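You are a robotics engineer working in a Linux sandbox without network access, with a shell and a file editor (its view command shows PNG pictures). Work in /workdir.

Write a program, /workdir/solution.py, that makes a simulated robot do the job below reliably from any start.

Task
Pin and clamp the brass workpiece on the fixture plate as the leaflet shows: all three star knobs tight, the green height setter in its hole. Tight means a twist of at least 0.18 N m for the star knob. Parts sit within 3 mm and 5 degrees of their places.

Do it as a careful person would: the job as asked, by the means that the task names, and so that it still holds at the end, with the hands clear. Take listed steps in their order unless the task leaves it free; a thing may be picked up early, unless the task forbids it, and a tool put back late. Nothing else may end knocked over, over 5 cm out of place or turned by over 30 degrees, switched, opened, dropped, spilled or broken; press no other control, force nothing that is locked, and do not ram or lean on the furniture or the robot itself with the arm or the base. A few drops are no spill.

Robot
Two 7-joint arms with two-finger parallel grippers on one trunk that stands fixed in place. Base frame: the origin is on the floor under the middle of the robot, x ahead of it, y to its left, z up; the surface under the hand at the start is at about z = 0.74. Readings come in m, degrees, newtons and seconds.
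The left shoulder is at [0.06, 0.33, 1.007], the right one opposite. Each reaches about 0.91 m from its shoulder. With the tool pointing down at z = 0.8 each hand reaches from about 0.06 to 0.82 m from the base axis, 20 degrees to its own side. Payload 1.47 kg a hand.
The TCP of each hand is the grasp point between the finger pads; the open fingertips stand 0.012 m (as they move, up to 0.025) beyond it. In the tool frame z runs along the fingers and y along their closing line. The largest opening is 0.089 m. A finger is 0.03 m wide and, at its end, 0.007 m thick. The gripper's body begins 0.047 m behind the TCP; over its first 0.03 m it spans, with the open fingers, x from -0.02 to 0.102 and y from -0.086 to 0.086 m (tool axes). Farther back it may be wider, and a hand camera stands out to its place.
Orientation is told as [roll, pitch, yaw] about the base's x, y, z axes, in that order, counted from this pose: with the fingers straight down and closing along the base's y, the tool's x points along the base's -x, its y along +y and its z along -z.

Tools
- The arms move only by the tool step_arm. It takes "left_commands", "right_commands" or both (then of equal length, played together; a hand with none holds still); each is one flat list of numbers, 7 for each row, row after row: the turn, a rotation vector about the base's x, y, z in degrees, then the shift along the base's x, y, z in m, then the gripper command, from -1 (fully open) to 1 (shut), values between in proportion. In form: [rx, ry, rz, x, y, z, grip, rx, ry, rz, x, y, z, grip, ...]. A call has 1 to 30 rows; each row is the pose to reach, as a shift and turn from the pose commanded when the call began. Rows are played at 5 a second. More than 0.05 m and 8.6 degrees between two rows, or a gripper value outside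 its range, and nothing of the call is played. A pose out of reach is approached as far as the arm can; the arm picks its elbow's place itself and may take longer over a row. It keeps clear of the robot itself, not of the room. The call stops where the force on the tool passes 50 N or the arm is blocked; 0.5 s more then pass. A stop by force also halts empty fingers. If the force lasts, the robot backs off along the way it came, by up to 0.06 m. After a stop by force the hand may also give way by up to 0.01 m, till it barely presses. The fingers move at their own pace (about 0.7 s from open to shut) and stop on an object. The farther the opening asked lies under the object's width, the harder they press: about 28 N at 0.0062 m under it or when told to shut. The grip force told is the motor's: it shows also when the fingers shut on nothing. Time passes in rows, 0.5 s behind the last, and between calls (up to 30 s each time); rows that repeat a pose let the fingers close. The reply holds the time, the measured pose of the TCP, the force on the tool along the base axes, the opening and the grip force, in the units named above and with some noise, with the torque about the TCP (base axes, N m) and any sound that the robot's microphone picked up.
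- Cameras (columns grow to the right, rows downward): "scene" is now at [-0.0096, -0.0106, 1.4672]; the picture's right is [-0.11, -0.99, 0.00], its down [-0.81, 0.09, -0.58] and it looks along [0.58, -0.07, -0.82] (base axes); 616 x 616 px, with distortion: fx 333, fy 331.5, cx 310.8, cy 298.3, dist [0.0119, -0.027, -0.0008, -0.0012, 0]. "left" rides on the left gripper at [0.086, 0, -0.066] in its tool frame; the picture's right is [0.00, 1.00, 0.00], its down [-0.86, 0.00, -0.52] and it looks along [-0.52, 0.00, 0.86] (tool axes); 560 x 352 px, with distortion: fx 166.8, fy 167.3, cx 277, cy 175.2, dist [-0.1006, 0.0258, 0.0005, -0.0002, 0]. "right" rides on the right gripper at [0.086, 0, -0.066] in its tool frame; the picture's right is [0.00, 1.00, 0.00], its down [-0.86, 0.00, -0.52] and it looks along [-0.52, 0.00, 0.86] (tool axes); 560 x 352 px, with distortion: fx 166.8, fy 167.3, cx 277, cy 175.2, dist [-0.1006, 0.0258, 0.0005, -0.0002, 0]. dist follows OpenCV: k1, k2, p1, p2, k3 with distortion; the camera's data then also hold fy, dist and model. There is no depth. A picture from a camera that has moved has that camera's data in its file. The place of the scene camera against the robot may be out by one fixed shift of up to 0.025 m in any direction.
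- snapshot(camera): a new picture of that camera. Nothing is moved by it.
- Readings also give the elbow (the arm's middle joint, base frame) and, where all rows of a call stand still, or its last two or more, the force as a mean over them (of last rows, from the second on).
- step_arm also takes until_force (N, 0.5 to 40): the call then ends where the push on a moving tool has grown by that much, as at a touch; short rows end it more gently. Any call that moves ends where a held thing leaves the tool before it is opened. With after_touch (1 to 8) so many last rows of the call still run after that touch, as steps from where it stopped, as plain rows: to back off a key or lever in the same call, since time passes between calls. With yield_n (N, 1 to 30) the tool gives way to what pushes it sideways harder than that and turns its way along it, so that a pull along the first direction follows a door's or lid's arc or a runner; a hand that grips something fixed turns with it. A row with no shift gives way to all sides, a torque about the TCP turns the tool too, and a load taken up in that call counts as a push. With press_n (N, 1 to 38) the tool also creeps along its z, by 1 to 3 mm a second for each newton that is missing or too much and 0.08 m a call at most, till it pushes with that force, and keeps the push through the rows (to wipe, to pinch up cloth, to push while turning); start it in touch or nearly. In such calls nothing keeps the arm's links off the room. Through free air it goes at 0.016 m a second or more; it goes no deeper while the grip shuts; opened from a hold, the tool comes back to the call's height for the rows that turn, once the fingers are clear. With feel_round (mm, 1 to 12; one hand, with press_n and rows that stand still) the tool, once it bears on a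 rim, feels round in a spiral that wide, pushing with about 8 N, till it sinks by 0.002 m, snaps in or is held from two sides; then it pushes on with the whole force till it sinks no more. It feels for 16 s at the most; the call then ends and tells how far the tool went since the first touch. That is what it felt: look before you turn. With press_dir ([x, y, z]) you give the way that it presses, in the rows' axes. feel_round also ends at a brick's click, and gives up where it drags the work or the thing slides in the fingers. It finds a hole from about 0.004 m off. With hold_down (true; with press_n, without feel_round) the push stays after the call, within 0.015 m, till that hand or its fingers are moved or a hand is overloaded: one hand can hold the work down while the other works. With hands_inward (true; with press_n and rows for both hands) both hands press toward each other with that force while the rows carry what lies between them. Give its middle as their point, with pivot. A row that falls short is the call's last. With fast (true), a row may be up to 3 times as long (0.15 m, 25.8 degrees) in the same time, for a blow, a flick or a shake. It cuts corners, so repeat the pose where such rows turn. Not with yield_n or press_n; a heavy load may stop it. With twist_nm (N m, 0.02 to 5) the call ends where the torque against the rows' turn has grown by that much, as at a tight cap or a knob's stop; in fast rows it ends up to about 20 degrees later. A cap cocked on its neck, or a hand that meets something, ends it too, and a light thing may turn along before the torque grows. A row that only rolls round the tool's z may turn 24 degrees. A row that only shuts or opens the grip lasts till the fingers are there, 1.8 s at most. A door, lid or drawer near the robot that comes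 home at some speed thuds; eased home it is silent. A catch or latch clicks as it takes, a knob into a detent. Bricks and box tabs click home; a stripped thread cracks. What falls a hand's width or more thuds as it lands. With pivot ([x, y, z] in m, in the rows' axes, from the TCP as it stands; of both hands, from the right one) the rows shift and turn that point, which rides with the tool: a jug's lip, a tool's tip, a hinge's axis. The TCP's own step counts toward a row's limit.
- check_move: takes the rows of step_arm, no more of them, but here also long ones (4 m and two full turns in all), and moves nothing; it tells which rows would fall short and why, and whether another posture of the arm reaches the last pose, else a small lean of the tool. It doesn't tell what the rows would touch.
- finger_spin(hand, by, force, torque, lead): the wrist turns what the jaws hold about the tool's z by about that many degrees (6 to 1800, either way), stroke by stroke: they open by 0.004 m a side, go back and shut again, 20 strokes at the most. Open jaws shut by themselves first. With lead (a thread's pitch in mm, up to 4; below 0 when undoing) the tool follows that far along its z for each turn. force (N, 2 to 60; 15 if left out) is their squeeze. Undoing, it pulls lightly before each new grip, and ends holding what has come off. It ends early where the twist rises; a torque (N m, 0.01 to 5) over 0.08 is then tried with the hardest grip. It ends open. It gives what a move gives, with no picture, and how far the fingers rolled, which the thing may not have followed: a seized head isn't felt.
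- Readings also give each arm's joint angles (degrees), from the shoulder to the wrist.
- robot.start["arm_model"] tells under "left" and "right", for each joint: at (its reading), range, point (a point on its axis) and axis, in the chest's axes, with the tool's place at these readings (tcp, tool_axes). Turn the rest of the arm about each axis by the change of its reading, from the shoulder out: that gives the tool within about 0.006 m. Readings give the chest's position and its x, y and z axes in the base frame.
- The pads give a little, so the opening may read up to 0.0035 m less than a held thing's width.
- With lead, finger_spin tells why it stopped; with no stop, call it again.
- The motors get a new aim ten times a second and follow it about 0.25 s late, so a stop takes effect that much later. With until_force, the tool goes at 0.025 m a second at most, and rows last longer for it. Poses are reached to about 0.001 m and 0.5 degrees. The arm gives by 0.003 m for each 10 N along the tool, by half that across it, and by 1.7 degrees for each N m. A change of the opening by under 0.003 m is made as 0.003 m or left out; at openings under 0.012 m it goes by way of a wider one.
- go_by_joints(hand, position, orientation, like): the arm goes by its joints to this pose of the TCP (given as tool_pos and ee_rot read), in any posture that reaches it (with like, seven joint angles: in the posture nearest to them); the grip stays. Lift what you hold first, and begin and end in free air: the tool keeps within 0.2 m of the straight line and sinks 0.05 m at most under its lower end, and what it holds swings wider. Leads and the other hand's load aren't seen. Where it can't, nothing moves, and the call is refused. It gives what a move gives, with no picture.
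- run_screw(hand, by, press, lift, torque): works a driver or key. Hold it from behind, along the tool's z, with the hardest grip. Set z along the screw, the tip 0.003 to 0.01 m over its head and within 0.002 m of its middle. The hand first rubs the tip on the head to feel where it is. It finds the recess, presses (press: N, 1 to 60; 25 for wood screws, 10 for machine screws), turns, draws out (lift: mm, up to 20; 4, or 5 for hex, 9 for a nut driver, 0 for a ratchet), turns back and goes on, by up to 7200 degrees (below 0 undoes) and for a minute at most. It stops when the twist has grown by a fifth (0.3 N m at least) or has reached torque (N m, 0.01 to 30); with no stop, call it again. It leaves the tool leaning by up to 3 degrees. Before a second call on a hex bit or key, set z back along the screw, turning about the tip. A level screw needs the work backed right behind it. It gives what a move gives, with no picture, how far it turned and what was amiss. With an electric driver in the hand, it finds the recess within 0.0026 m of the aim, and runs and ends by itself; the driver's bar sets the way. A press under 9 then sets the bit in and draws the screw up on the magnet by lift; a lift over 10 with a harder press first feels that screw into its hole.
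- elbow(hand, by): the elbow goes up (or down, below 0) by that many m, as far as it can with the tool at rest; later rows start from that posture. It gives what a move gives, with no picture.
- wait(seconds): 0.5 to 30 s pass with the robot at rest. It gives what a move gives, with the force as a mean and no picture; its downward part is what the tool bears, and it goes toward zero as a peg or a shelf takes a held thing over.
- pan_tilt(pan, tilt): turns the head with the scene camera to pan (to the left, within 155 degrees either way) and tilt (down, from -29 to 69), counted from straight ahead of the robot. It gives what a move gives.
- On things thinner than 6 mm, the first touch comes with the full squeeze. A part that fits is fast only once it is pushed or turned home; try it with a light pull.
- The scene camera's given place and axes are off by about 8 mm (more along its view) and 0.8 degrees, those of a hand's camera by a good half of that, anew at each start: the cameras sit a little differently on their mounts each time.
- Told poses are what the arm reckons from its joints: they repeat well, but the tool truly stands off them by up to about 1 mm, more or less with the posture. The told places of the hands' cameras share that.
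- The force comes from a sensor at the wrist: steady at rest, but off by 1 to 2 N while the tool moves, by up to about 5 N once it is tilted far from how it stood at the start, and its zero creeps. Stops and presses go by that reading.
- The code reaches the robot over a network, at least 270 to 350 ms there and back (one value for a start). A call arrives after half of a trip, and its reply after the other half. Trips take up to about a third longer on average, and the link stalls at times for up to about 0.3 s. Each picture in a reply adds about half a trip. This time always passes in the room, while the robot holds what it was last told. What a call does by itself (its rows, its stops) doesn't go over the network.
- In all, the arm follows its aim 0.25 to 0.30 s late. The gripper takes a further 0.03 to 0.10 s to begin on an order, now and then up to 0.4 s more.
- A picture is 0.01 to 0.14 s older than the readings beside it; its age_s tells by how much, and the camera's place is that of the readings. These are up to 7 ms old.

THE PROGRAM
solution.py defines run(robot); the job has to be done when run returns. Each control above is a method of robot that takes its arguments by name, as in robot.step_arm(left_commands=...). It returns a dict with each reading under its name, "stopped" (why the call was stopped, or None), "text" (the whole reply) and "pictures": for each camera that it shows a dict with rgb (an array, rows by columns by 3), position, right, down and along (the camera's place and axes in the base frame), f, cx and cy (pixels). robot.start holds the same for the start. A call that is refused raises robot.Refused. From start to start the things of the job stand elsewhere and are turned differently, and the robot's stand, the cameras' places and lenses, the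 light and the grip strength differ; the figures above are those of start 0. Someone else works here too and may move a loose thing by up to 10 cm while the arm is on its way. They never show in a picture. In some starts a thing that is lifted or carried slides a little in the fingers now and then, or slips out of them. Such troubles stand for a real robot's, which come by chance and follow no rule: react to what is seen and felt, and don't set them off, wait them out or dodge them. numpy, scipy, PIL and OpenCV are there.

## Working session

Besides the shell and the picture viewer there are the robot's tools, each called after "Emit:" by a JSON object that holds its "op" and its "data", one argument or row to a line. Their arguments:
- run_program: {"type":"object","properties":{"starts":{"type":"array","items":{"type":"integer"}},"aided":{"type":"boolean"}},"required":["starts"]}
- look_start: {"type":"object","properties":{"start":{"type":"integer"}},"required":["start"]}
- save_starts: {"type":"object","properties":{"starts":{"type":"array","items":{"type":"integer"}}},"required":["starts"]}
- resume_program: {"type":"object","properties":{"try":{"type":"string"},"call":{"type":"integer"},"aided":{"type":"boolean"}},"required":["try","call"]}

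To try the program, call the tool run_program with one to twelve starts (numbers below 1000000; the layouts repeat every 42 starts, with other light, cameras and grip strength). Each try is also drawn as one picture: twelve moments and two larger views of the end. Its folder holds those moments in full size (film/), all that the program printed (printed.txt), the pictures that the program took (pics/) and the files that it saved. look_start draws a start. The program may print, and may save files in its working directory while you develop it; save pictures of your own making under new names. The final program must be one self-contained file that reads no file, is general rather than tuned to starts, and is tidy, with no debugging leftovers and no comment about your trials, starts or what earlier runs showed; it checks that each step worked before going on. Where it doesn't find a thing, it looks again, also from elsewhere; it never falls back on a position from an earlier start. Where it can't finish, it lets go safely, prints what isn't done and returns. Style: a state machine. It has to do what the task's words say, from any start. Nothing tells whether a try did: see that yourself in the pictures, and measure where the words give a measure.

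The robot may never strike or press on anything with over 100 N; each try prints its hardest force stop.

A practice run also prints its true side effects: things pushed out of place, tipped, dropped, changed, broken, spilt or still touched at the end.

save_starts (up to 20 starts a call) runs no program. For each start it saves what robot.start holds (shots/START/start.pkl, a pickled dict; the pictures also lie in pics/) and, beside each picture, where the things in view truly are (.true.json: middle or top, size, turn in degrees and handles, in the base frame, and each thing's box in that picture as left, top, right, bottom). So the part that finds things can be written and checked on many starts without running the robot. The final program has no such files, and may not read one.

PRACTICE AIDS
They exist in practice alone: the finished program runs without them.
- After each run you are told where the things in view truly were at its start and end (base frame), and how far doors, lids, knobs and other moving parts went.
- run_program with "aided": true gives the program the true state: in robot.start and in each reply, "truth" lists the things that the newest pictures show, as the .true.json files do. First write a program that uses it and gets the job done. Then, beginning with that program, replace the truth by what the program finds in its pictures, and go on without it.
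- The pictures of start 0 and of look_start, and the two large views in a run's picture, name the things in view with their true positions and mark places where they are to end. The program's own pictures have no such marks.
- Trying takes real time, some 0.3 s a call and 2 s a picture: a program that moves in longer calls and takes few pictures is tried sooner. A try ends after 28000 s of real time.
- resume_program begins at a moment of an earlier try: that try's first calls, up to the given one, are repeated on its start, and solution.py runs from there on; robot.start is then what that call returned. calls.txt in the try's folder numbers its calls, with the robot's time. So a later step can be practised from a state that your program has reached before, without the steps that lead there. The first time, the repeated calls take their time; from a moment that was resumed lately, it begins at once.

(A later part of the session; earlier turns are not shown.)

```bash
cd /workdir && cat src/e_planning.py
```

```text
# ---------------------------------------------------------------- planning

# Round parts, in millimetres. From the top: the width gripped, and the heights down to which the fingers may reach.
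TOP_GRIPS = {PIN: (12, (16, 21)), POST: (18, (15, 23)), SETTER: (26, (14,)), KNOB: (28, (48.5,))}
# At the foot, to hand them over: the width gripped, and the heights between which the fingers touch.
FOOT_GRIPS = {PIN: (12, 0, 18.5), POST: (18, 11, 20.5), SETTER: (12, 0, 9.8), KNOB: (8, 0, 35)}
# Where they are widest: that width, and between which heights.
WIDEST = {PIN: (12, 0, 36), POST: (18, 11, 33), SETTER: (26, 11, 28), KNOB: (32.5, 50, 64)}
APPROACH = 45 * MM


@functools.cache
def spins(step):
    return [Pose(R=turn(Z, degrees)) for degrees in range(0, 360, step)]


def ranked(options, extra):
    """Yields (cost, item) pairs, cheapest first, once a further cost that is dear to work out has been added."""
    waiting = []
    for index, (cost, item) in enumerate(sorted(options, key=lambda option: option[0]) + [(np.inf, None)]):
        while waiting and waiting[0][0] <= cost:
            yield heapq.heappop(waiting)[::2]
        if cost == np.inf:
            return
        cost += extra(item)
        if cost < np.inf:
            heapq.heappush(waiting, (cost, index, item))


def cheapest(options, extra):
    return next(ranked(options, extra), (np.inf, None))


def clearance(points, tool, boxes):
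    """How near points come to boxes in the tool frame, up to 3 cm."""
    local = tool.inverse(points)
    local = local[((local > boxes.min((0, 1)) - 0.03) & (local < boxes.max((0, 1)) + 0.03)).all(1)]
    return min(np.maximum(low - local, local - high).max(1).min(initial=0.03) for low, high in boxes)


class Grasp:
    """A way to hold a part: the tool's pose in the part's frame, and the jaws' openings. Given in millimetres."""

    def __init__(self, fingertips, approach, closing, width, spare, cost):
        self.width, self.opening, self.cost = width * MM, (width + spare) * MM, cost + (spare < 10)
        self.tool = Pose(np.multiply(fingertips, MM) - fingertip(self.width) * approach,
                         np.c_[np.cross(closing, approach), closing, approach])
        self.boxes = np.r_[gripper_boxes(self.opening), gripper_boxes(self.width)[[0, 6]]]


def flat_grasps(middle, width, along, shifts):
    """Grasps of a flat part by two sides, at shifts from its middle."""
    grasps = []
    for lean, shift, spare, way in itertools.product((0, 10, -10, 20, -20, 30, -30), shifts, (12, 7), (1, -1)):
        sin, cos = np.sin(np.radians(lean)), np.cos(np.radians(lean))
        ahead = shift + np.sign(lean) * 15 * (abs(lean) / 37 - 1 + cos)
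        grasps.append(Grasp(middle * X + ahead * along + (1.8 + 15.5 * abs(sin)) * Z, sin * along - cos * Z,
                            way * np.cross(Z, along), width, spare, (lean / 12) ** 2 + abs(shift) / 4))
    return grasps


@functools.cache
def setting_grasps(shape):
    """Grasps from above, in which a part can be put in its place."""
    if not shape.round:
        return flat_grasps(25, 22, X, (0, -8, 8)) if shape is CLAMP else flat_grasps(0, 56, X, (0,))
    width, lows = TOP_GRIPS[shape]
    leans, spares = ((0, 3, -3, 6, -6, 9, -9), (15,)) if shape is KNOB else ((0, 10, -10, 20, -20, 30, -30), (12, 7))
    grasps = []
    for lean, low, spare in itertools.product(leans, lows, spares):
        approach = turn(Y, lean) @ -Z
        cost = (abs(lean) if shape is KNOB else (lean / 18) ** 2) + 0.5 * lows.index(low)
        grasps.append(Grasp((8 * approach[0], 0, low + 15.5 * abs(approach[0])), approach, Y, width, spare, cost))
    return grasps


def side_grasps(width, low, high, edges):
    """Grasps of a round part between two heights, with the fingers' upper edge at one of several."""
    grasps = []
    for (slant, past), edge in itertools.product([*itertools.product((0, 15, -15, 30, -30), (2.6, 4.3, 7, 11)),
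                                                  (-45, 7), (60, 16), (75, 16), (90, 15.5)], edges):
        approach = turn(Y, -slant) @ X
        cos, _, sin = approach
        fingertips = np.array([past - 15.5 * abs(sin), 0, edge - 15.5 * cos + 15 * min(sin, 0)])
        on_axis = np.arange(low + 0.5, high)[:, None] * Z - fingertips
        touch = ((on_axis @ approach < -0.5) & (np.abs(on_axis @ np.cross(Y, approach)) < 15)).sum()
        if touch >= 7:
            grasps += [Grasp(fingertips, approach, closing, width, spare, 12 / touch + 14 / past ** 2)
                       for closing in (Y, -Y) for spare in (14, 7)]
    return grasps


@functools.cache
def foot_grasps(shape):
    """Grasps of a round part that leave its top free for the other hand."""
    width, low, high = FOOT_GRIPS[shape]
    return side_grasps(width, low, high, (high, high - 12))


@functools.cache
def any_grasps(shape):
    """All grasps that will do to shift a part to a free spot."""
    if shape is CLAMP:
        return flat_grasps(25, 22, X, (0, -12, 12, -24, 22, 29)) + flat_grasps(26, 71, Y, (0, -9, 9))
    if not shape.round:
        return flat_grasps(0, 56, X, (0, -12, 12))
    width, low, high = WIDEST[shape]
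    length = shape.height / MM
    endwise = [Grasp((past, shift, length / 2), X, way * Z, length, spare, 3 + abs(shift) / 5 + 14 / past ** 2)
               for past, shift, way, spare in itertools.product((2.6, 4.3), (0, 9, -9), (1, -1), (12, 6))]
    if shape is KNOB:
        endwise += [Grasp((-9, shift, 57), X, way * Z, 14, 12, 6 + abs(shift) / 5) for shift in (0, 7, -7) for way in (1, -1)]
    return (setting_grasps(shape) + foot_grasps(shape) + endwise
            + side_grasps(width, low, high, [(low + high) / 2 + 15 + shift for shift in (0, 10)]))


def grips_round(shape, grasp):
    """The turns about its own axis in which a part may be gripped."""
    return spins(360 if not shape.round else 60 if shape is KNOB and 0.02 < grasp.width < 0.04 else 10)


def at_rest(shape, pose):
    """The nearest attitude in which a part rests on a level top."""
    tilt = angle_between(pose.axis, Z)
    if not shape.round or tilt < 35:
        return swing(pose.axis, Z) @ pose.R
    return swing(pose.axis, -Z if tilt > 155 else across(pose.axis, Z)) @ pose.R


class Place:
    """Where a part is to go; lead is the last stretch, on which it is guided by a hole or a pin."""

    def __init__(self, shape, pose, lead, turns, label=None):
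        self.shape, self.pose, self.lead, self.turns, self.label = shape, pose, lead * MM, turns, label
        self.part, self.done, self.checked, self.turned = None, False, False, 0


def leaflet_places(plate):
    """The places of all parts, in the order of the leaflet."""
    steps = [(PIN, (1, 3), -12, 12, 0, "left pin"), (PIN, (1, 5), -12, 12, 0, "right pin"),
             (BOARD, (1, 4), 0, 24, 90, "spoil board"), (WORKPIECE, (1, 4), 12, 12, 90, "workpiece"),
             (POST, (4, 4), -11, 11, 0, "far post"), (POST, (1, 0), -11, 11, 0, "left post"),
             (POST, (1, 8), -11, 11, 0, "right post"),
             (CLAMP, (4, 4), 22, 9, 180, "far clamp"), (CLAMP, (1, 0), 22, 9, -90, "left clamp"),
             (CLAMP, (1, 8), 22, 9, 90, "right clamp"),
             (KNOB, (3, 4), 0, 32, 0, "far knob"), (KNOB, (1, 1), 0, 32, 0, "left knob"),
             (KNOB, (1, 7), 0, 32, 0, "right knob"),
             (SETTER, (4, 7), -11, 11, 0, "height setter")]
    return [Place(shape, plate @ Pose(np.r_[hole(*cell), level] * MM + PLATE_HEIGHT * Z, turn(Z, yaw)), lead,
                  spins(15 if shape.round else 360 if shape is CLAMP else 180), label)
            for shape, cell, level, lead, yaw, label in steps]


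class Planner:
    """Knows what stands on the bench, and finds grasps, ways and viewpoints that keep clear of it."""

    def __init__(self, hands, plate):
        self.hands, self.plate = hands, plate
        self.things, self.clutter, self.ground = [], np.zeros((0, 3)), None
        self.doubt, self.chance = 0, np.random.default_rng(0)

    def obstacles(self, but=(), near=None):
        points = np.concatenate([self.clutter] + [t.cloud for t in self.things if t not in but])
        points = points[points[:, 2] > self.plate.p[2] + MM]
        return points if near is None else points[np.linalg.norm(points - near, axis=1) < 0.25]

    def room(self, points, tool, boxes):
        corners = np.stack([boxes[:, list(k), range(3)] for k in itertools.product((0, 1), repeat=3)])
        return min(clearance(points, tool, boxes), (corners @ tool.R[2]).min() + tool.p[2] - self.plate.p[2])

    def holding_cost(self, hand, tool, grasp, points, rise):
        """What it costs to come down from a height to a pose, and to work the jaws there among these points."""
        strain = hand.strain(tool.shifted(rise * Z))
        if strain == np.inf or self.room(points, tool, grasp.boxes) < 0:
            return np.inf
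        tight = max(0, 5 * MM - self.room(points, tool.shifted(4 * MM * Z), grasp.boxes)) / (2 * MM)
        return strain + hand.strain(tool) / 4 + tight ** 2

    def attitude_cost(self, axes):
        """What a leaning tool costs. After mishaps, chance has a say, so that other ways get tried."""
        if axes[2, 2] > -0.64 or abs(axes[2, 1]) > 0.68:
            return np.inf
        return 7 * (1 + axes[2, 2]) + (axes[2, 1] / 0.3) ** 2 + self.doubt * self.chance.random()

    def picks(self, parts, family, but=()):
        """Yields the ways in which either hand can pick up one of the parts, cheapest first."""
        options, points = [], {part: self.obstacles((part, *but), part.centre) for part in parts}
        for part in parts:
            poses = [part.pose] + [part.pose @ Pose(PIN.height * Z, turn(X, 180))] * (part.shape is PIN)
            for pose, grasp in itertools.product(poses, family(part.shape)):
                for spin in grips_round(part.shape, grasp):
                    cost = grasp.cost + self.attitude_cost(pose.R @ spin.R @ grasp.tool.R)
                    options += [(cost, SimpleNamespace(hand=hand, part=part, pose=pose, grasp=grasp, held=spin @ grasp.tool))
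                                for hand in self.hands if cost < np.inf]
        return ranked(options, lambda p: self.holding_cost(p.hand, p.pose @ p.held, p.grasp, points[p.part], 0.03))

    def setting(self, hand, grasp, held, place, but):
        """The cost, and the best pose for the part, when it is put in a place with this grasp."""
        points, poses = self.obstacles(but, place.pose.p), [place.pose @ spin for spin in place.turns]
        return cheapest([(self.attitude_cost(pose.R @ held.R), pose) for pose in poses],
                        lambda pose: self.holding_cost(hand, pose @ held, grasp, points, place.lead + 0.012))

    def in_the_way(self, place, loose):
        """The loose parts that lie where a part has to pass on its way into a place."""
        def blocks(part):
            local = place.pose.inverse(part.cloud)
            local[:, 2] = np.where(local[:, 2] > 0, place.shape.height * 0.8, local[:, 2])
            return place.shape.gap(local).min() < 3 * MM
        return [part for part in loose if blocks(part)]

    def boxed_in(self, place, loose):
        """The loose parts that will be much harder to pick up once a place is filled."""
        def effort(part):
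            return next(self.picks([part], any_grasps), (np.inf,))[0]
        near = {part: effort(part) for part in loose if place.shape.gap(place.pose.inverse(part.cloud)).min() < 0.025}
        self.things.append(Thing(place.shape, place.pose))
        parts = [part for part in near if effort(part) > max(near[part] + 2, 5)]
        self.things.pop()
        return parts

    def plan(self, parts, place, but=()):
        """The cheapest way to bring one of the parts into a place: directly, or else by a handover."""
        setting = functools.cache(lambda hand, grasp, part: self.setting(hand, grasp, grasp.tool, place, (part, *but))[0])
        best = SimpleNamespace(cost=np.inf, pick=None, handover=None, place=place)
        for cost, pick in self.picks(parts, setting_grasps, but):
            if cost >= best.cost:
                break
            if cost + setting(pick.hand, pick.grasp, pick.part) < best.cost:
                best.cost, best.pick = cost + setting(pick.hand, pick.grasp, pick.part), pick
        if best.pick or not place.shape.round:
            return best
        for cost, pick in itertools.islice(self.picks(parts, foot_grasps, but), 120):
            if cost >= best.cost - 0.5:
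                break
            takes = ranked([(cost + grasp.cost, grasp) for grasp in setting_grasps(place.shape)],
                           lambda grasp: setting(pick.hand.other, grasp, pick.part))
            for total, grasp in itertools.islice(takes, 5):
                handover = total < best.cost - 0.5 and self.handover(pick, grasp)
                if handover:
                    best.cost, best.pick, best.handover = total, pick, handover
        return best

    def handover(self, pick, grasp):
        """Where and how the hands can meet so that the other one takes the part over by its top."""
        giver, taker, shape = pick.hand, pick.hand.other, pick.part.shape
        givers_boxes, takers_boxes = gripper_boxes(pick.grasp.opening), gripper_boxes(grasp.opening)
        options = []
        for held in (spin @ grasp.tool for spin in spins(60 if shape is KNOB else 30)):
            gap = min(clearance(held(gripper_cloud(grasp.opening)), pick.held, givers_boxes),
                      clearance(pick.held(gripper_cloud(pick.grasp.opening)), held, takers_boxes))
            bodies = clearance(held(gripper_cloud(grasp.opening)), pick.held, givers_boxes[-4:])
            if gap < 1.5 * MM or bodies < 15 * MM:
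                continue
            apart = unit(pick.held.axis - held.axis)
            down = across(pick.held.axis + held.axis + 1e-3 * pick.held.R[:, 0], apart)
            upright = np.c_[-Z, -giver.side * Y, np.cross(Z, giver.side * Y)] @ np.array([down, apart, np.cross(down, apart)])
            for yaw, pitch, ahead in itertools.product((0, 25, -25), (0, 25, -25, 90, -90, 180), (-0.125, -0.085)):
                axes = turn(Z, yaw) @ turn(Y, pitch) @ upright
                leans = [angle_between(axes @ h.axis, -Z) for h in (pick.held, held)]
                if max(leans) < 100:
                    pose = Pose(np.r_[self.plate.p[0] + ahead, 0, self.plate.p[2]] - axes @ shape.centre, axes)
                    cost = sum(leans) / 30 + abs(yaw) / 40 + 10 * ahead - 30 * bodies
                    options.append((cost, SimpleNamespace(pose=pose, held=held, grasp=grasp)))
        points = self.obstacles((pick.part,))

        def height_cost(meeting):
            for height in (0.08, 0.1, 0.125, 0.15, 0.18):
                pose = meeting.pose.shifted(height * Z)
                strain = giver.strain(pose @ pick.held) + taker.strain(pose @ meeting.held)
                if strain == np.inf:
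                    break
                if min(self.room(points, pose @ pick.held, givers_boxes),
                       self.room(points, pose @ meeting.held, takers_boxes)) > 0.022:
                    meeting.pose = pose
                    return strain + 8 * (height - 0.08)
            return np.inf

        return cheapest(options, height_cost)[1]

    def spare_places(self, part):
        """Free spots on the mat where a part can be put down, or for an upright knob, free holes."""
        attitude = at_rest(part.shape, part.pose)
        if part.shape is KNOB and attitude[2, 2] > 0.5:
            holes = [Place(KNOB, self.plate.shifted(np.r_[hole(*cell), 4] * MM), 12, spins(15))
                     for cell in ((4, 1), (4, 0), (3, 0), (4, 8), (3, 8))]
            return [p for p in holes if not self.in_the_way(p, [t for t in self.things if t.shape in SIGNS and t is not part])]
        ground = self.ground
        free = cv2.distanceTransform((ground.map == MAT).astype(np.uint8), cv2.DIST_L2, 5).ravel() * ground.CELL
        spots = ground.points[free > part.shape.radius + 0.035]
        spots = spots[cKDTree(self.obstacles((part,))[:, :2]).query(spots[:, :2])[0] > part.shape.radius + 0.014]
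        places = []
        while len(spots) and len(places) < 10:
            spot = spots[np.argmin(sum(np.linalg.norm(spots - hand.shoulder, axis=1) ** 4 for hand in self.hands))]
            spots = spots[np.linalg.norm(spots - spot, axis=1) > 0.035]
            places.append(spot)
        return [Place(part.shape, Pose(spot - (axes @ part.shape.centre) * (1, 1, 0)
                                       - (part.shape.rims[:, :3] @ axes[2]).min() * Z, axes), 0, spins(360))
                for spot in places for axes in (turn(Z, yaw) @ attitude for yaw in range(0, 360, 45))]

    def plan_aside(self, part, then=None):
        """A way to put a part down on a free spot; if then is given, so that it can go on from there to that place."""
        checks = 0
        for cost, pick in itertools.islice(self.picks([part], any_grasps), 8):
            for place in self.spare_places(Thing(part.shape, pick.pose)):
                if self.setting(pick.hand, pick.grasp, pick.held, place, (part,))[0] > 4 + cost:
                    continue
                if not then or self.plan([Thing(part.shape, place.pose)], then, (part,)).cost < 6 + checks:
                    return SimpleNamespace(cost=cost, pick=pick, handover=None, place=place)
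                checks += 1
                if checks % 12 == 0:
                    break
        return None

    def route(self, hand, goal, opening):
        """Goals that take a hand, with what it holds, clear of everything to a pose."""
        start, boxes = hand.goal, gripper_boxes(opening)
        if hand.part:
            cloud = hand.in_hand(hand.part.shape.cloud)
            boxes = np.r_[boxes, [[cloud.min(0), cloud.max(0)]]]
        points = np.r_[self.obstacles((hand.part,)), hand.other.cloud(hand.other.pose, hand.other.opening)]
        needs = [self.room(points, pose, boxes) - MM for pose in (start, goal)]
        ways = [[goal]]
        for draw, rise in itertools.product((0, 0.07, 0.15), (0, 0.03, 0.07, 0.12, 0.18)):
            level = max(start.p[2], goal.p[2]) + rise
            ways.append([hand.eased(Pose(np.r_[p.p[:2], level] + draw * across(hand.shoulder - p.p, Z), p.R))
                         for p in (start, goal)] + [goal])
        best = (-np.inf, None)
        for way in ways:
            shortfall = 0
            for pose in hand.path(way, 0.02):
                need = min(0.022, *(n + 0.4 * np.linalg.norm(pose.p - end.p) for n, end in zip(needs, (start, goal))))
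                shortfall = min(shortfall, self.room(points, pose, boxes) - need, MAX_STRETCH + 2 * MM - hand.posture(pose).stretch)
                if shortfall < best[0]:
                    break
            if shortfall >= 0:
                return way
            best = max(best, (shortfall, way), key=lambda option: option[0])
        if min(self.room(points, pose, boxes) for pose in hand.path(best[1], 0.01)) < min(0.002, *needs) - 0.002:
            raise Trouble(f"no clear way for the {hand.name} hand")
        return best[1]

    def viewpoint(self, hand, point, offset, direction, yaw):
        """A clear tool pose that has the point at an offset; it leans, turns and rises as far as it must."""
        axis = np.cross(across(point - hand.shoulder, Z), Z)
        options = []
        for lean, more, rise in itertools.product(range(-10, 61, 5), (0, 15, -15, 30, -30), (0, 0.03, 0.07)):
            axes = tool_axes(turn(axis, lean) @ direction, yaw + more)
            options.append((abs(lean) / 15 + abs(more) / 30 + 30 * rise, Pose(point + rise * Z - axes @ offset, axes)))
        points, boxes = self.obstacles(), gripper_boxes(FULL_OPENING)
        return cheapest(options, lambda pose: hand.strain(pose) + (0 if self.room(points, pose, boxes) > 0.025 else np.inf))[1]

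    def watch_pose(self, worker, tools, point):
        """A pose from which the other hand sees a point from the side, while the worker goes through these poses."""
        hand = worker.other
        homeward = across(hand.shoulder - point, Z)
        options = []
        for swivel, elevation, distance, roll in itertools.product(range(-30, 91, 15), (35, 45, 55), (0.08, 0.11, 0.15, 0.2),
                                                                   (0, 45, -45, 90, -90)):
            outward = turn(Z, -hand.side * swivel) @ homeward
            direction = -(np.cos(np.radians(elevation)) * outward + np.sin(np.radians(elevation)) * Z)
            below = across(-Z, direction)
            axes = turn(direction, roll) @ np.c_[below, np.cross(direction, below), direction]
            pose = Pose(point - distance * direction, axes)
            square = abs(unit(pose(CAMERA_IN_TOOL) - point) @ tools[0].R[:, 1])
            options.append((20 * distance - 4 * square + abs(swivel) / 90, pose))
        points, boxes = self.obstacles((worker.part,), point), gripper_boxes(FULL_OPENING)
        arm = np.concatenate([worker.cloud(tool, worker.opening + 0.012) for tool in tools])
        screens = [(gripper_shape(worker.opening), tools[0])] + [(t.shape, t.pose) for t in self.things if t is not worker.part]

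        def trouble(pose):
            strain, eye = hand.strain(pose), pose(CAMERA_IN_TOOL)
            if strain == np.inf or self.room(points, pose, boxes) < 0.015 or clearance(arm, pose, boxes) < 0.025:
                return np.inf
            return strain + 3 * any(solid.entry(at.inverse(eye), (point - eye) @ at.R) < 1
                                    for shape, at in screens for solid in shape.solids)

        return cheapest(options, trouble)[1]
```

```bash
cd /workdir && cat src/c_work_finder.py src/b_shapes.py
```

```text
# ---------------------------------------------------------------- finding things

# Per shape: its telltale material, whether that faces sideways, the heights (mm) at which to look
# for it, the size (mm) of its patch, and the point (mm) of the shape that lies under the patch.
SIGNS = {
    PIN_HOLDER: (WOOD, 0, (16,), 25, (0, 0, 8)),
    KNOB_HOLDER: (WOOD, 0, (38,), 20, (0, 0, 19)),
    BOARD: (BROWN, 0, (12, 28), 18, (0, 0, 6)),
    WORKPIECE: (BRASS, 0, (10, 28), 18, (0, 0, 5)),
    CLAMP: (RED, 0, (9, 26), 12, (24, 0, 5)),
    SETTER: (GREEN, 1, (16, 30), 7, (0, 0, 19)),
    KNOB: (PLASTIC, 1, (14, 30), 6, (0, 0, 54)),
    POST: (BLACK, 1, (12, 27), 5, (0, 0, 21)),
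    PIN: (STEEL, 0, (11, 27, 36), 3, (0, 0, 18)),
}
EASEL = np.array([X, Z, -Y]).T


def reshaped(mask, how, size):
    return cv2.morphologyEx(mask.astype(np.uint8), how, np.ones((size, size))) > 0


class Thing:
    def __init__(self, shape, pose):
        self.shape, self.pose = shape, pose

    @property
    def centre(self):
        return self.pose(self.shape.centre)

    @property
    def cloud(self):
        return self.pose(self.shape.cloud)


class Ground:
    """The bench tops round the plate, mapped by their materials."""
    CELL = 5 * MM

    def __init__(self, views, plate):
        self.level, self.corner, self.count = plate.p[2], plate.p[:2] - (0.3, 0.66), (150, 260)
        self.points = at_height(self.corner + lattice(*map(np.arange, self.count)) * self.CELL, self.level)
        for view in views:
            view.clear()
        self.mat_share, beige_share = (self.bare(views, self.points, [m])[0].reshape(self.count) for m in (MAT, BEIGE))
        mat, beige = (reshaped(share > 0.5, cv2.MORPH_OPEN, 4) for share in (self.mat_share, beige_share))
        mat = cv2.fillConvexPoly(mat.astype(np.uint8), cv2.convexHull(cv2.findNonZero(mat.astype(np.uint8))), 1)
        self.map = np.full(self.count, ANY, np.uint8)
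        self.map[reshaped(beige, cv2.MORPH_CLOSE, 17) & ~reshaped(mat, cv2.MORPH_DILATE, 7)] = BEIGE
        self.map[reshaped(mat, cv2.MORPH_ERODE, 3)] = MAT
        self.foreign = np.zeros(self.count, bool)

    @staticmethod
    def bare(views, points, materials):
        """Per point, the share of the views that see bench top through it, and their weight."""
        total, weights = 0, 1e-3
        for view in views:
            odds, shows = zip(*(view.evidence(points, m, 0, ANY) for m in materials))
            weight = shows[0] * view.weight(points)
            total, weights = total + weight * (np.max(odds, 0) > 0.1), weights + weight
        return total / weights, weights

    def material_at(self, points):
        cells = np.round((points[..., :2] - self.corner) / self.CELL)
        inside = ((cells >= 0) & (cells < self.count)).all(-1)
        i, j = np.moveaxis(np.where(inside[..., None], cells, 0).astype(int), -1, 0)
        return np.where(inside & ~self.foreign[i, j], self.map[i, j], ANY)

    def leaflet(self, plate):
        """Where the leaflet's foot covers the mat behind the plate."""
        seen = np.clip(self.mat_share * 3, 0, 1).astype(np.float32)
        depths, sides = lattice(np.arange(-12.5, 60, 5), np.arange(-222.5, 225, 5)).T
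        pattern = np.where((depths > 0) & (np.abs(sides) < 210), -1, 1) * np.minimum(1, 20 / np.abs(depths))
        spots = lattice(np.arange(0.12, 0.34, 0.004), np.arange(-0.2, 0.2, 0.008)) + plate.p[:2]
        best = (-np.inf, None)
        for yaw in np.arange(-20, 21, 1.0):
            cells = (spots[:, None] + np.c_[depths, sides] @ turn(Z, -yaw)[:2, :2] * MM - self.corner) / self.CELL
            scores = View.sample(seen, cells[..., ::-1]) @ pattern
            if scores.max() > best[0]:
                axes = turn(Z, yaw) @ EASEL
                best = scores.max(), Pose(np.r_[spots[scores.argmax()], self.level] - axes @ (0.21 * Z), axes)
        return best[1]

    def taken(self, views, known):
        """The cells on which something stands that is not known."""
        share, weight = self.bare(views, self.points, (MAT, BEIGE))
        taken = (self.map.ravel() != ANY) & (share < 0.2) & (weight > 0.3)
        for thing, lift in itertools.product(known, (0, 15 * MM)):
            taken[taken] = thing.shape.gap(thing.pose.inverse(self.points[taken] + lift * Z)) > 10 * MM
        return reshaped(taken.reshape(self.count), cv2.MORPH_OPEN, 2)

    def rule_out_neighbours(self, views, known):
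        self.foreign = reshaped(reshaped(self.taken(views, known), cv2.MORPH_OPEN, 13), cv2.MORPH_DILATE, 9)

    def clutter(self, views, known):
        """Points that fill whatever else stands on the benches."""
        feet = self.points[reshaped(self.taken(views, known), cv2.MORPH_DILATE, 3).ravel()]
        if not len(feet):
            return feet
        columns = feet[:, None] + np.arange(0.004, 0.15, 0.006)[:, None] * Z
        solid = self.bare(views, columns, (MAT, BEIGE))[0] < 0.2
        return columns[np.logical_or.accumulate(solid[:, ::-1], 1)[:, ::-1]]


def nearest_views(views, point, count):
    """The views that show a place best, with their weights."""
    around = point + 12 * MM * np.array([X + Z, Y + Z, Z - X, Z - Y, Z])
    weights = [v.shows(around).mean() * v.weight(point) for v in views]
    return [(views[i], weights[i]) for i in np.argsort(weights)[::-1][:count] if weights[i] > 0]


def colour_score(shape, places, turns, weighted_views):
    """Per pose, the area (mm²) of the shape's image whose colours speak for it, less the area against it."""
    every = max(1, len(shape.skin) // 260)
    pick = np.random.default_rng(0).permutation(len(shape.skin))[::every]
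    points = shape.skin[pick] @ turns.transpose(0, 2, 1) + places[:, None]
    normals = shape.normals[pick] @ turns.transpose(0, 2, 1)
    sideways = (normals[..., 2] < 0.5).astype(int)
    total = np.zeros(len(places))
    for view, weight in weighted_views:
        facing = (unit(view.camera.p - points) * normals).sum(-1)
        pose, point = np.nonzero(facing > 0)
        odds, shows = view.evidence(points[pose, point], shape.colours[pick][point], sideways[pose, point])
        total += weight * np.bincount(pose, odds * shows * facing[pose, point] * shape.areas[pick][point], len(places))
    return total * every / MM ** 2 / (sum(w for _, w in weighted_views) + 0.3)


def climb(shape, pose, weighted_views, spread, rounds=7):
    """Improves a pose's colour score by a narrowing random search; spread is in millimetres and degrees."""
    chance = np.random.default_rng(1)
    for step in range(rounds):
        moves = chance.normal(size=(28, 6)) * spread * 0.75 ** step
        moves[0] = 0
        for _ in range(2):
            spins = Rotation.from_rotvec(moves[:, 3:], True).as_matrix()
            centre = pose(shape.centre)
            places = centre + moves[:, :3] * MM + spins @ (pose.p - centre)
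            scores = colour_score(shape, places, spins @ pose.R, weighted_views)
            best = np.argsort(-scores)
            moves = np.r_[moves[best[:1]], [moves[best[:n]].mean(0) for n in (2, 4, 7)]]
        pose = Pose(places[best[0]], spins[best[0]] @ pose.R)
    return scores[best[0]], pose


def support(shape, pose, views):
    """A score for a pose that counts the edge points borne out and, less, the colours."""
    edges = sum(count * (share - 0.35) for count, share in (edge_support(shape, pose, view) for view in views))
    colour = colour_score(shape, pose.p[None], pose.R[None], [(view, 1) for view in views])[0]
    return edges + 0.15 * len(views) * colour * (MM / shape.step) ** 2


def star_turns(shape):
    """The turns about its own axis that have to be tried to fit a shape."""
    return [Pose(R=turn(Z, degrees)) for degrees in ((0, 15, -15, 30) if shape is KNOB else (0,))]


def fit(shape, pose, views, slack):
    fits = [refine(shape, pose @ spin, views, slack) for spin in star_turns(shape)]
    return fits[0] if len(fits) == 1 else max(fits, key=lambda found: support(shape, found, views))


def rest_turns(shape):
    """The ways in which a shape may stand, lie or lean."""
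    if not shape.round:
        return [turn(Z, yaw) for yaw in range(0, 360 if shape is CLAMP else 180, 15)]
    tilts = {PIN: (90,), POST: (90, 65, 115), SETTER: (90, 65), KNOB: (90, 70, 110, 140)}[shape]
    turns = [turn(Z, yaw) @ turn(X, tilt) for tilt in tilts for yaw in range(0, 360, 20)]
    if shape is KNOB:
        turns += [way @ turn(Z, 30) for way in turns[:18]]
    ends = (0, 180) if shape in (SETTER, KNOB) else (0,)
    return turns + [turn(Z, yaw) @ turn(X, tilt) for tilt in ends for yaw in ((0, 20, 40) if shape is KNOB else (0,))]


class Finder:
    """Looks for things in a set of views, in which the things known so far are covered."""

    def __init__(self, views, ground, known):
        self.views, self.ground, self.known = views, ground, []
        for view in views:
            view.clear(ground)
        for thing in known:
            self.note(thing)

    def note(self, thing):
        self.known.append(thing)
        for view in self.views:
            view.cover(thing.shape, thing.pose)

    def evidence(self, points, material, sideways, against=None):
        total, weights = 0, 0.3
        for view in self.views:
            odds, shows = view.evidence(points, material, sideways, against)
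            weight = shows * view.weight(points)
            total, weights = total + weight * odds, weights + weight
        return total / weights

    def patches(self, shape, low, high, count):
        """The places between two corners where the shape's telltale colour shows most."""
        material, sideways, heights, size, _ = SIGNS[shape]
        step = np.clip(size / 2, 2.5, 6) * MM
        xs, ys = (np.arange(a, b, step) for a, b in zip(low, high))
        grid = lattice(xs, ys)
        layers = [self.evidence(at_height(grid, self.ground.level + h * MM), material, sideways) for h in heights]
        strength = np.max([cv2.GaussianBlur(np.maximum(layer, 0).reshape(len(xs), -1), (0, 0), size * MM / step * 0.8)
                           for layer in layers], 0)
        peaks = (strength == cv2.dilate(strength, np.ones((7, 7)))) & (strength > 0.08)
        return grid[peaks.ravel()][np.argsort(-strength[peaks])[:count]]

    def floors(self, spot):
        """The heights on which a thing near this spot may rest."""
        tops = [t.pose.p[2] + t.shape.height for t in self.known if t.shape is not LEAFLET
                and t.shape.solids[0].depth(t.pose.inverse([*spot, t.centre[2]])) > -8 * MM]
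        return [self.ground.level] + tops + [top - 11 * MM for top in tops]

    def propose(self, shape, spot):
        """The likeliest poses for a shape whose telltale patch lies at this spot."""
        views = nearest_views(self.views, np.r_[spot, self.ground.level + 20 * MM], 8)
        turns = np.array(rest_turns(shape))
        lowest = (turns @ shape.rims[:, :3].T)[:, 2].min(1)
        flat = spot - (turns @ SIGNS[shape][4])[:, :2] * MM
        places = np.concatenate([np.c_[flat, floor - lowest] for floor in self.floors(spot)])
        turns = np.tile(turns, (len(places) // len(turns), 1, 1))
        order = np.argsort(-colour_score(shape, places, turns, views))
        seeds, along = [], Z if shape.round else X
        for i in order:
            if all(angle_between(turns[i] @ along, turns[j] @ along) > 35 for j in seeds):
                seeds.append(i)
            if len(seeds) == (4 if shape.round else 2):
                break
        reach = SIGNS[shape][3] / 2
        spread = [reach, reach, 2, 7, 7, 7] if shape.round else [reach, reach, 1, 1, 1, 5]
        climbed = [climb(shape, Pose(places[i], turns[i]), views, spread) for i in seeds]
        enough = max(0.7 * max(score for score, _ in climbed), 0.02 * shape.areas.sum() / MM ** 2)
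        return [pose for score, pose in climbed if score >= enough]

    def plugged(self, shape):
        """The poses in which a round shape seems to stand in a hole of the plate."""
        plate = next(thing.pose for thing in self.known if thing.shape is PLATE)
        poses = [plate.shifted(plate.R @ (x, y, PLATE_HEIGHT - 11.5 * MM)) for x, y, _ in PLATE.holes]
        return [pose for pose in poses if shape.round and self.merit(shape, pose)[1] > 0.42]

    def settle(self, shape, pose, slack=2.0):
        """Fits a pose to the edges, and sets it level where it nearly is."""
        views = [v for v, _ in nearest_views(self.views, pose(shape.centre), 8)]
        pose = fit(shape, pose, views, [slack] * 3 + [3 * slack] * 3)
        for direction in (Z, -Z):
            if angle_between(pose.axis, direction) < (10 if shape.round else 2.5):
                pose = pose.turned(swing(pose.axis, direction), pose(shape.centre))
                lowest = pose(shape.rims[:, :3])[:, 2].min()
                rests = abs(lowest - self.ground.level) < 3 * MM
                pose = pose.shifted(rests * (self.ground.level - lowest) * Z)
                return refine(shape, pose, views, [1, 1, 0.01 if rests else 1, 0.01, 0.01, 3], (2, 1.5))
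        return pose

    def merit(self, shape, pose):
        """How well the colours and the edges bear a pose out, each from 0 to 1."""
        views = nearest_views(self.views, pose(shape.centre), 8)
        colour = colour_score(shape, pose.p[None], pose.R[None], views)[0] * MM ** 2 / (shape.areas.sum() / 4)
        counts, shares = np.array([(n * w, s) for v, w in views for n, s in [edge_support(shape, pose, v)]]
                                  + [(1, 0)]).T
        return colour, counts @ shares / counts.sum()

    def find(self, wanted, low, high):
        """Finds the wanted shapes, which may share a colour, between two corners."""
        wanted, found, offers = list(wanted), [], []

        def add(shape, spot, seeds):
            poses = [self.settle(shape, pose) for pose in seeds or self.propose(shape, spot)]
            worth, pose = max([(0, None)] + [(self.worth(shape, pose), pose) for pose in poses], key=lambda offer: offer[0])
            offers.append((worth, pose, shape, spot, seeds, len(self.known)))

        for shape in dict.fromkeys(wanted):
            for spot in self.patches(shape, low, high, 2 * len(wanted) + 2):
                add(shape, spot, [])
            for pose in self.plugged(shape):
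                add(shape, pose.p[:2], [pose])
        while offers and wanted:
            worth, pose, shape, spot, seeds, age = offers.pop(int(np.argmax([offer[0] for offer in offers])))
            if worth <= 0 or shape not in wanted:
                continue
            if any(np.linalg.norm(t.centre[:2] - spot) < t.shape.radius + shape.radius for t in self.known[age:]):
                add(shape, spot, seeds)
                continue
            wanted.remove(shape)
            found.append(Thing(shape, pose))
            self.note(found[-1])
        return found

    def find_missing(self, shapes, low, high):
        missing = collections.Counter(shapes) - collections.Counter(thing.shape for thing in self.known)
        return self.find(missing.elements(), low, high)

    def track(self, shape, pose, tool):
        """The pose of a part between the fingers: as expected, unless it clearly shows to have slid or pitched."""
        def fitted(start):
            return refine(shape, start, self.views, [0.9, 0.9, 0.7, 0.5, 0.7, 0.5], (2.5, 2, 1.5), tool.R)

        def rated(found):
            way = np.linalg.norm(found(shape.centre) - pose(shape.centre)) / MM
            angle = angle_between(found.axis, pose.axis)
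            return support(shape, found, self.views) - weight * (min(2 * max(0, way - 3.5), 6) + min(0.7 * angle, 8))

        def shown(found):
            counts, shares = np.array([edge_support(shape, found, view) for view in self.views]).T
            return counts @ shares / (counts.sum() + 1)

        def search(spin, pitches, slides):
            starts = [(pose @ spin).turned(turn(tool.R[:, 1], pitch), tool(15 * MM * Z)).shifted(tool.R @ (x, 0, z) * MM)
                      for pitch, x, z in itertools.product(pitches, slides, slides)
                      if np.hypot(x, z) < max(slides) * (1.1 if abs(pitch) < 8 else 0.49)]
            return max(map(fitted, sorted(starts, key=rated)[-8:]), key=rated)

        weight = np.sqrt(len(self.views) / 2)
        spin = max(star_turns(shape), key=lambda spin: support(shape, fitted(pose @ spin), self.views))
        stayed, moved = fitted(pose @ spin), search(spin, (0, 5, -5, 10, -10, 16, -16, 23, -23), range(-6, 7, 2))
        found = moved if rated(moved) > rated(stayed) + 4 * weight else stayed
        if len(self.views) > 1 and shown(found) < 0.47:
            far, other = max(((search(spin, range(-66, 67, 6), range(-18, 19, 3)), spin) for spin in star_turns(shape)),
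                             key=lambda option: rated(option[0]))
            log('   far', shown(found), shown(far), (far(shape.centre) - pose(shape.centre)) @ tool.R / MM, angle_between(far.axis, pose.axis)) #DEV
            if shown(far) > max(0.52, shown(found) + 0.14):
                found, spin = far, other
        return found @ spin.inverse

    def worth(self, shape, pose):
        """How much speaks for a shape in this pose; zero where it is not believable."""
        colour, edges = self.merit(shape, pose)
        rims = pose(shape.rims[:, :3])
        foot = rims[rims[:, 2].argmin()]
        afloat = min(abs(foot[2] - floor) for floor in self.floors(foot[:2]))
        worth = (colour + max(0, edges - 0.55)) * edges ** 2 / (1 + (afloat / (4 * MM)) ** 2)
        log('offer', shape.name, pose(shape.centre), int(angle_between(pose.axis, Z)), '%.1f %.2f %.2f %.3f' % (afloat / MM, colour, edges, worth)) #DEV
        return worth * shape.areas.sum() * (worth > 0.03)

    def bears_out(self, shape, pose):
        """Whether a thing is seen where it is expected."""
        colour, edges = self.merit(shape, pose)
        return edges + 0.5 * np.clip(colour, -0.4, 0.4) > 0.38

    def find_leaflet(self, plate):
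        views = [v for v, _ in nearest_views(self.views, plate.p + 0.14 * X, 12)]
        self.note(Thing(LEAFLET, refine(LEAFLET, self.ground.leaflet(plate), views, [3, 6, 0.01, 0.01, 0.01, 1])))
        return self.known[-1]


# ---------------------------------------------------------------- the kit and the gripper

MAT, BEIGE, BLACK, PLASTIC, STEEL, THREAD, RED, BRASS, BROWN, WOOD, GREEN, WHITE, PAPER, ANY = range(14)
PITCH = 25
INSERTS = [(1, 1), (1, 7), (3, 4)]
PLATE_HEIGHT = 16 * MM


def hole(row, column):
    """A hole's place on the plate in millimetres: rows from the robot, columns from the left."""
    return (row - 2) * PITCH, (4 - column) * PITCH


def turned_part(name, *sections, extra=()):
    solids = [Solid(circle(d / 2), low, high, colour) for d, low, high, colour in sections]
    return Shape(name, solids + list(extra), round_=True)


def star_arm(degrees):
    outline = np.array([[16.2, -1.5], [16.2, 1.5], [12, 4.2], [-12, 4.2], [-16.2, 1.5], [-16.2, -1.5],
                        [-12, -4.2], [12, -4.2]])
    return Solid(outline @ turn(Z, degrees)[:2, :2].T, 50, 64, PLASTIC)


PIN = turned_part("dowel pin", (12, 2, 34, STEEL), (9.6, 0, 36, STEEL))
POST = turned_part("heel post", (9.5, 0, 2, BLACK), (11.7, 1.5, 12, BLACK), (18, 11, 33, BLACK),
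                   (7, 32, 40, BLACK), (4.5, 39, 42, BLACK))
SETTER = turned_part("height setter", (11.7, 0.5, 12, STEEL), (26, 11, 28, GREEN), (20, 27, 31, BRASS))
KNOB = turned_part("star knob", (7.6, 0.2, 39, THREAD), (16, 38, 51, PLASTIC),
                   extra=[star_arm(a) for a in (0, 60, 120)])
BOARD = Shape("spoil board", [Solid(rectangle(100, 56), 0, 12, BROWN)], [(25, 0, 6.3), (-25, 0, 6.3)], 3)
WORKPIECE = Shape("workpiece", [Solid(rectangle(100, 56), 0, 10, BRASS)], [(25, 0, 6.3), (-25, 0, 6.3)], 3)
CLAMP = Shape("strap clamp", [Solid([[-9.5, -11], [47, -11], [61.5, -6], [61.5, 6], [47, 11], [-9.5, 11]],
                                    0, 10, RED)], [(0, 0, 3.9), (25, 0, 4.5)], 2.5)
PLATE = Shape("fixture plate", [Solid(rectangle(136, 237), 0, 16, WHITE)],
              [(*hole(*h), 4 if h in INSERTS else 6.1) for h in itertools.product(range(5), range(9))], 3)
LUG = Shape("plate lug", [Solid(rectangle(22, 22), 0, 5, ANY), Solid(circle(5, 8), 4, 9, ANY)], step=3)
PIN_HOLDER = Shape("pin holder", [Solid(rectangle(150, 96), 0, 16, WOOD)],
                   [(x, y, 6.4) for x in (-50, 0, 50) for y in (-24, 24)], 3)
KNOB_HOLDER = Shape("knob holder", [Solid(rectangle(156, 46), 0, 38, WOOD)],
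                    [(x, 0, 4.5) for x in (-58, 0, 58)], 3)
LEAFLET = Shape("leaflet", [Solid([[0, 0], [193, 0], [153, 265]], 0, 420, PAPER)], step=6)

FULL_OPENING = 0.0889
CAMERA_IN_TOOL = np.array([0.086, 0, -0.066])


def fingertip(opening):
    """How far the fingertips stand beyond the TCP; the linkage swings them out as it shuts."""
    return np.sqrt(0.055 ** 2 - (opening / 2 - 0.009) ** 2) - 0.0299


def gripper_boxes(opening):
    """Boxes round fingers, linkage, body, camera and wrist: low and high corners in the tool frame."""
    h, t = opening / 2 / MM, fingertip(opening) / MM
    finger = [((-15.5, h, t - 7), (15.5, h + 7.5, t)),
              ((-15.5, h, t - 18), (15.5, h + 11, t - 7)),
              ((-16, h, t - 42), (16, h + 14.5, t - 18)),
              ((-18, h, t - 52), (18, h + 24, t - 42)),
              ((-18, h, t - 72), (18, h + 36, t - 52)),
              ((-19, 0, -105), (19, h + 43, t - 68))]
    mirrored = [((a[0], -b[1], a[2]), (b[0], -a[1], b[2])) for a, b in finger]
    body = [((-22, -52, -75), (22, 52, -47)),
            ((-39, -52, -150), (39, 52, -70)),
            ((-48, -48, -300), (48, 48, -150)),
            ((20, -22, -110), (104, 22, -48))]
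    return np.array(finger + mirrored + body) * MM


def gripper_shape(opening, with_camera=True):
    boxes = gripper_boxes(opening)[:None if with_camera else -1] / MM
    solids = [Solid(rectangle(*(b - a)[:2] + 1) + (a + b)[:2] / 2, a[2], b[2] + 1, ANY) for a, b in boxes]
    return SimpleNamespace(solids=solids, holes=())


@functools.cache
def gripper_cloud(opening):
    """Points along the edges of the gripper's boxes."""
    lines = []
    for box, axis in itertools.product(gripper_boxes(opening), range(3)):
        ticks = [np.linspace(*box[:, k], 2 + (k == axis) * int(np.ptp(box[:, k]) / 0.008)) for k in range(3)]
        lines.append(lattice(*ticks))
    return np.concatenate(lines)
```

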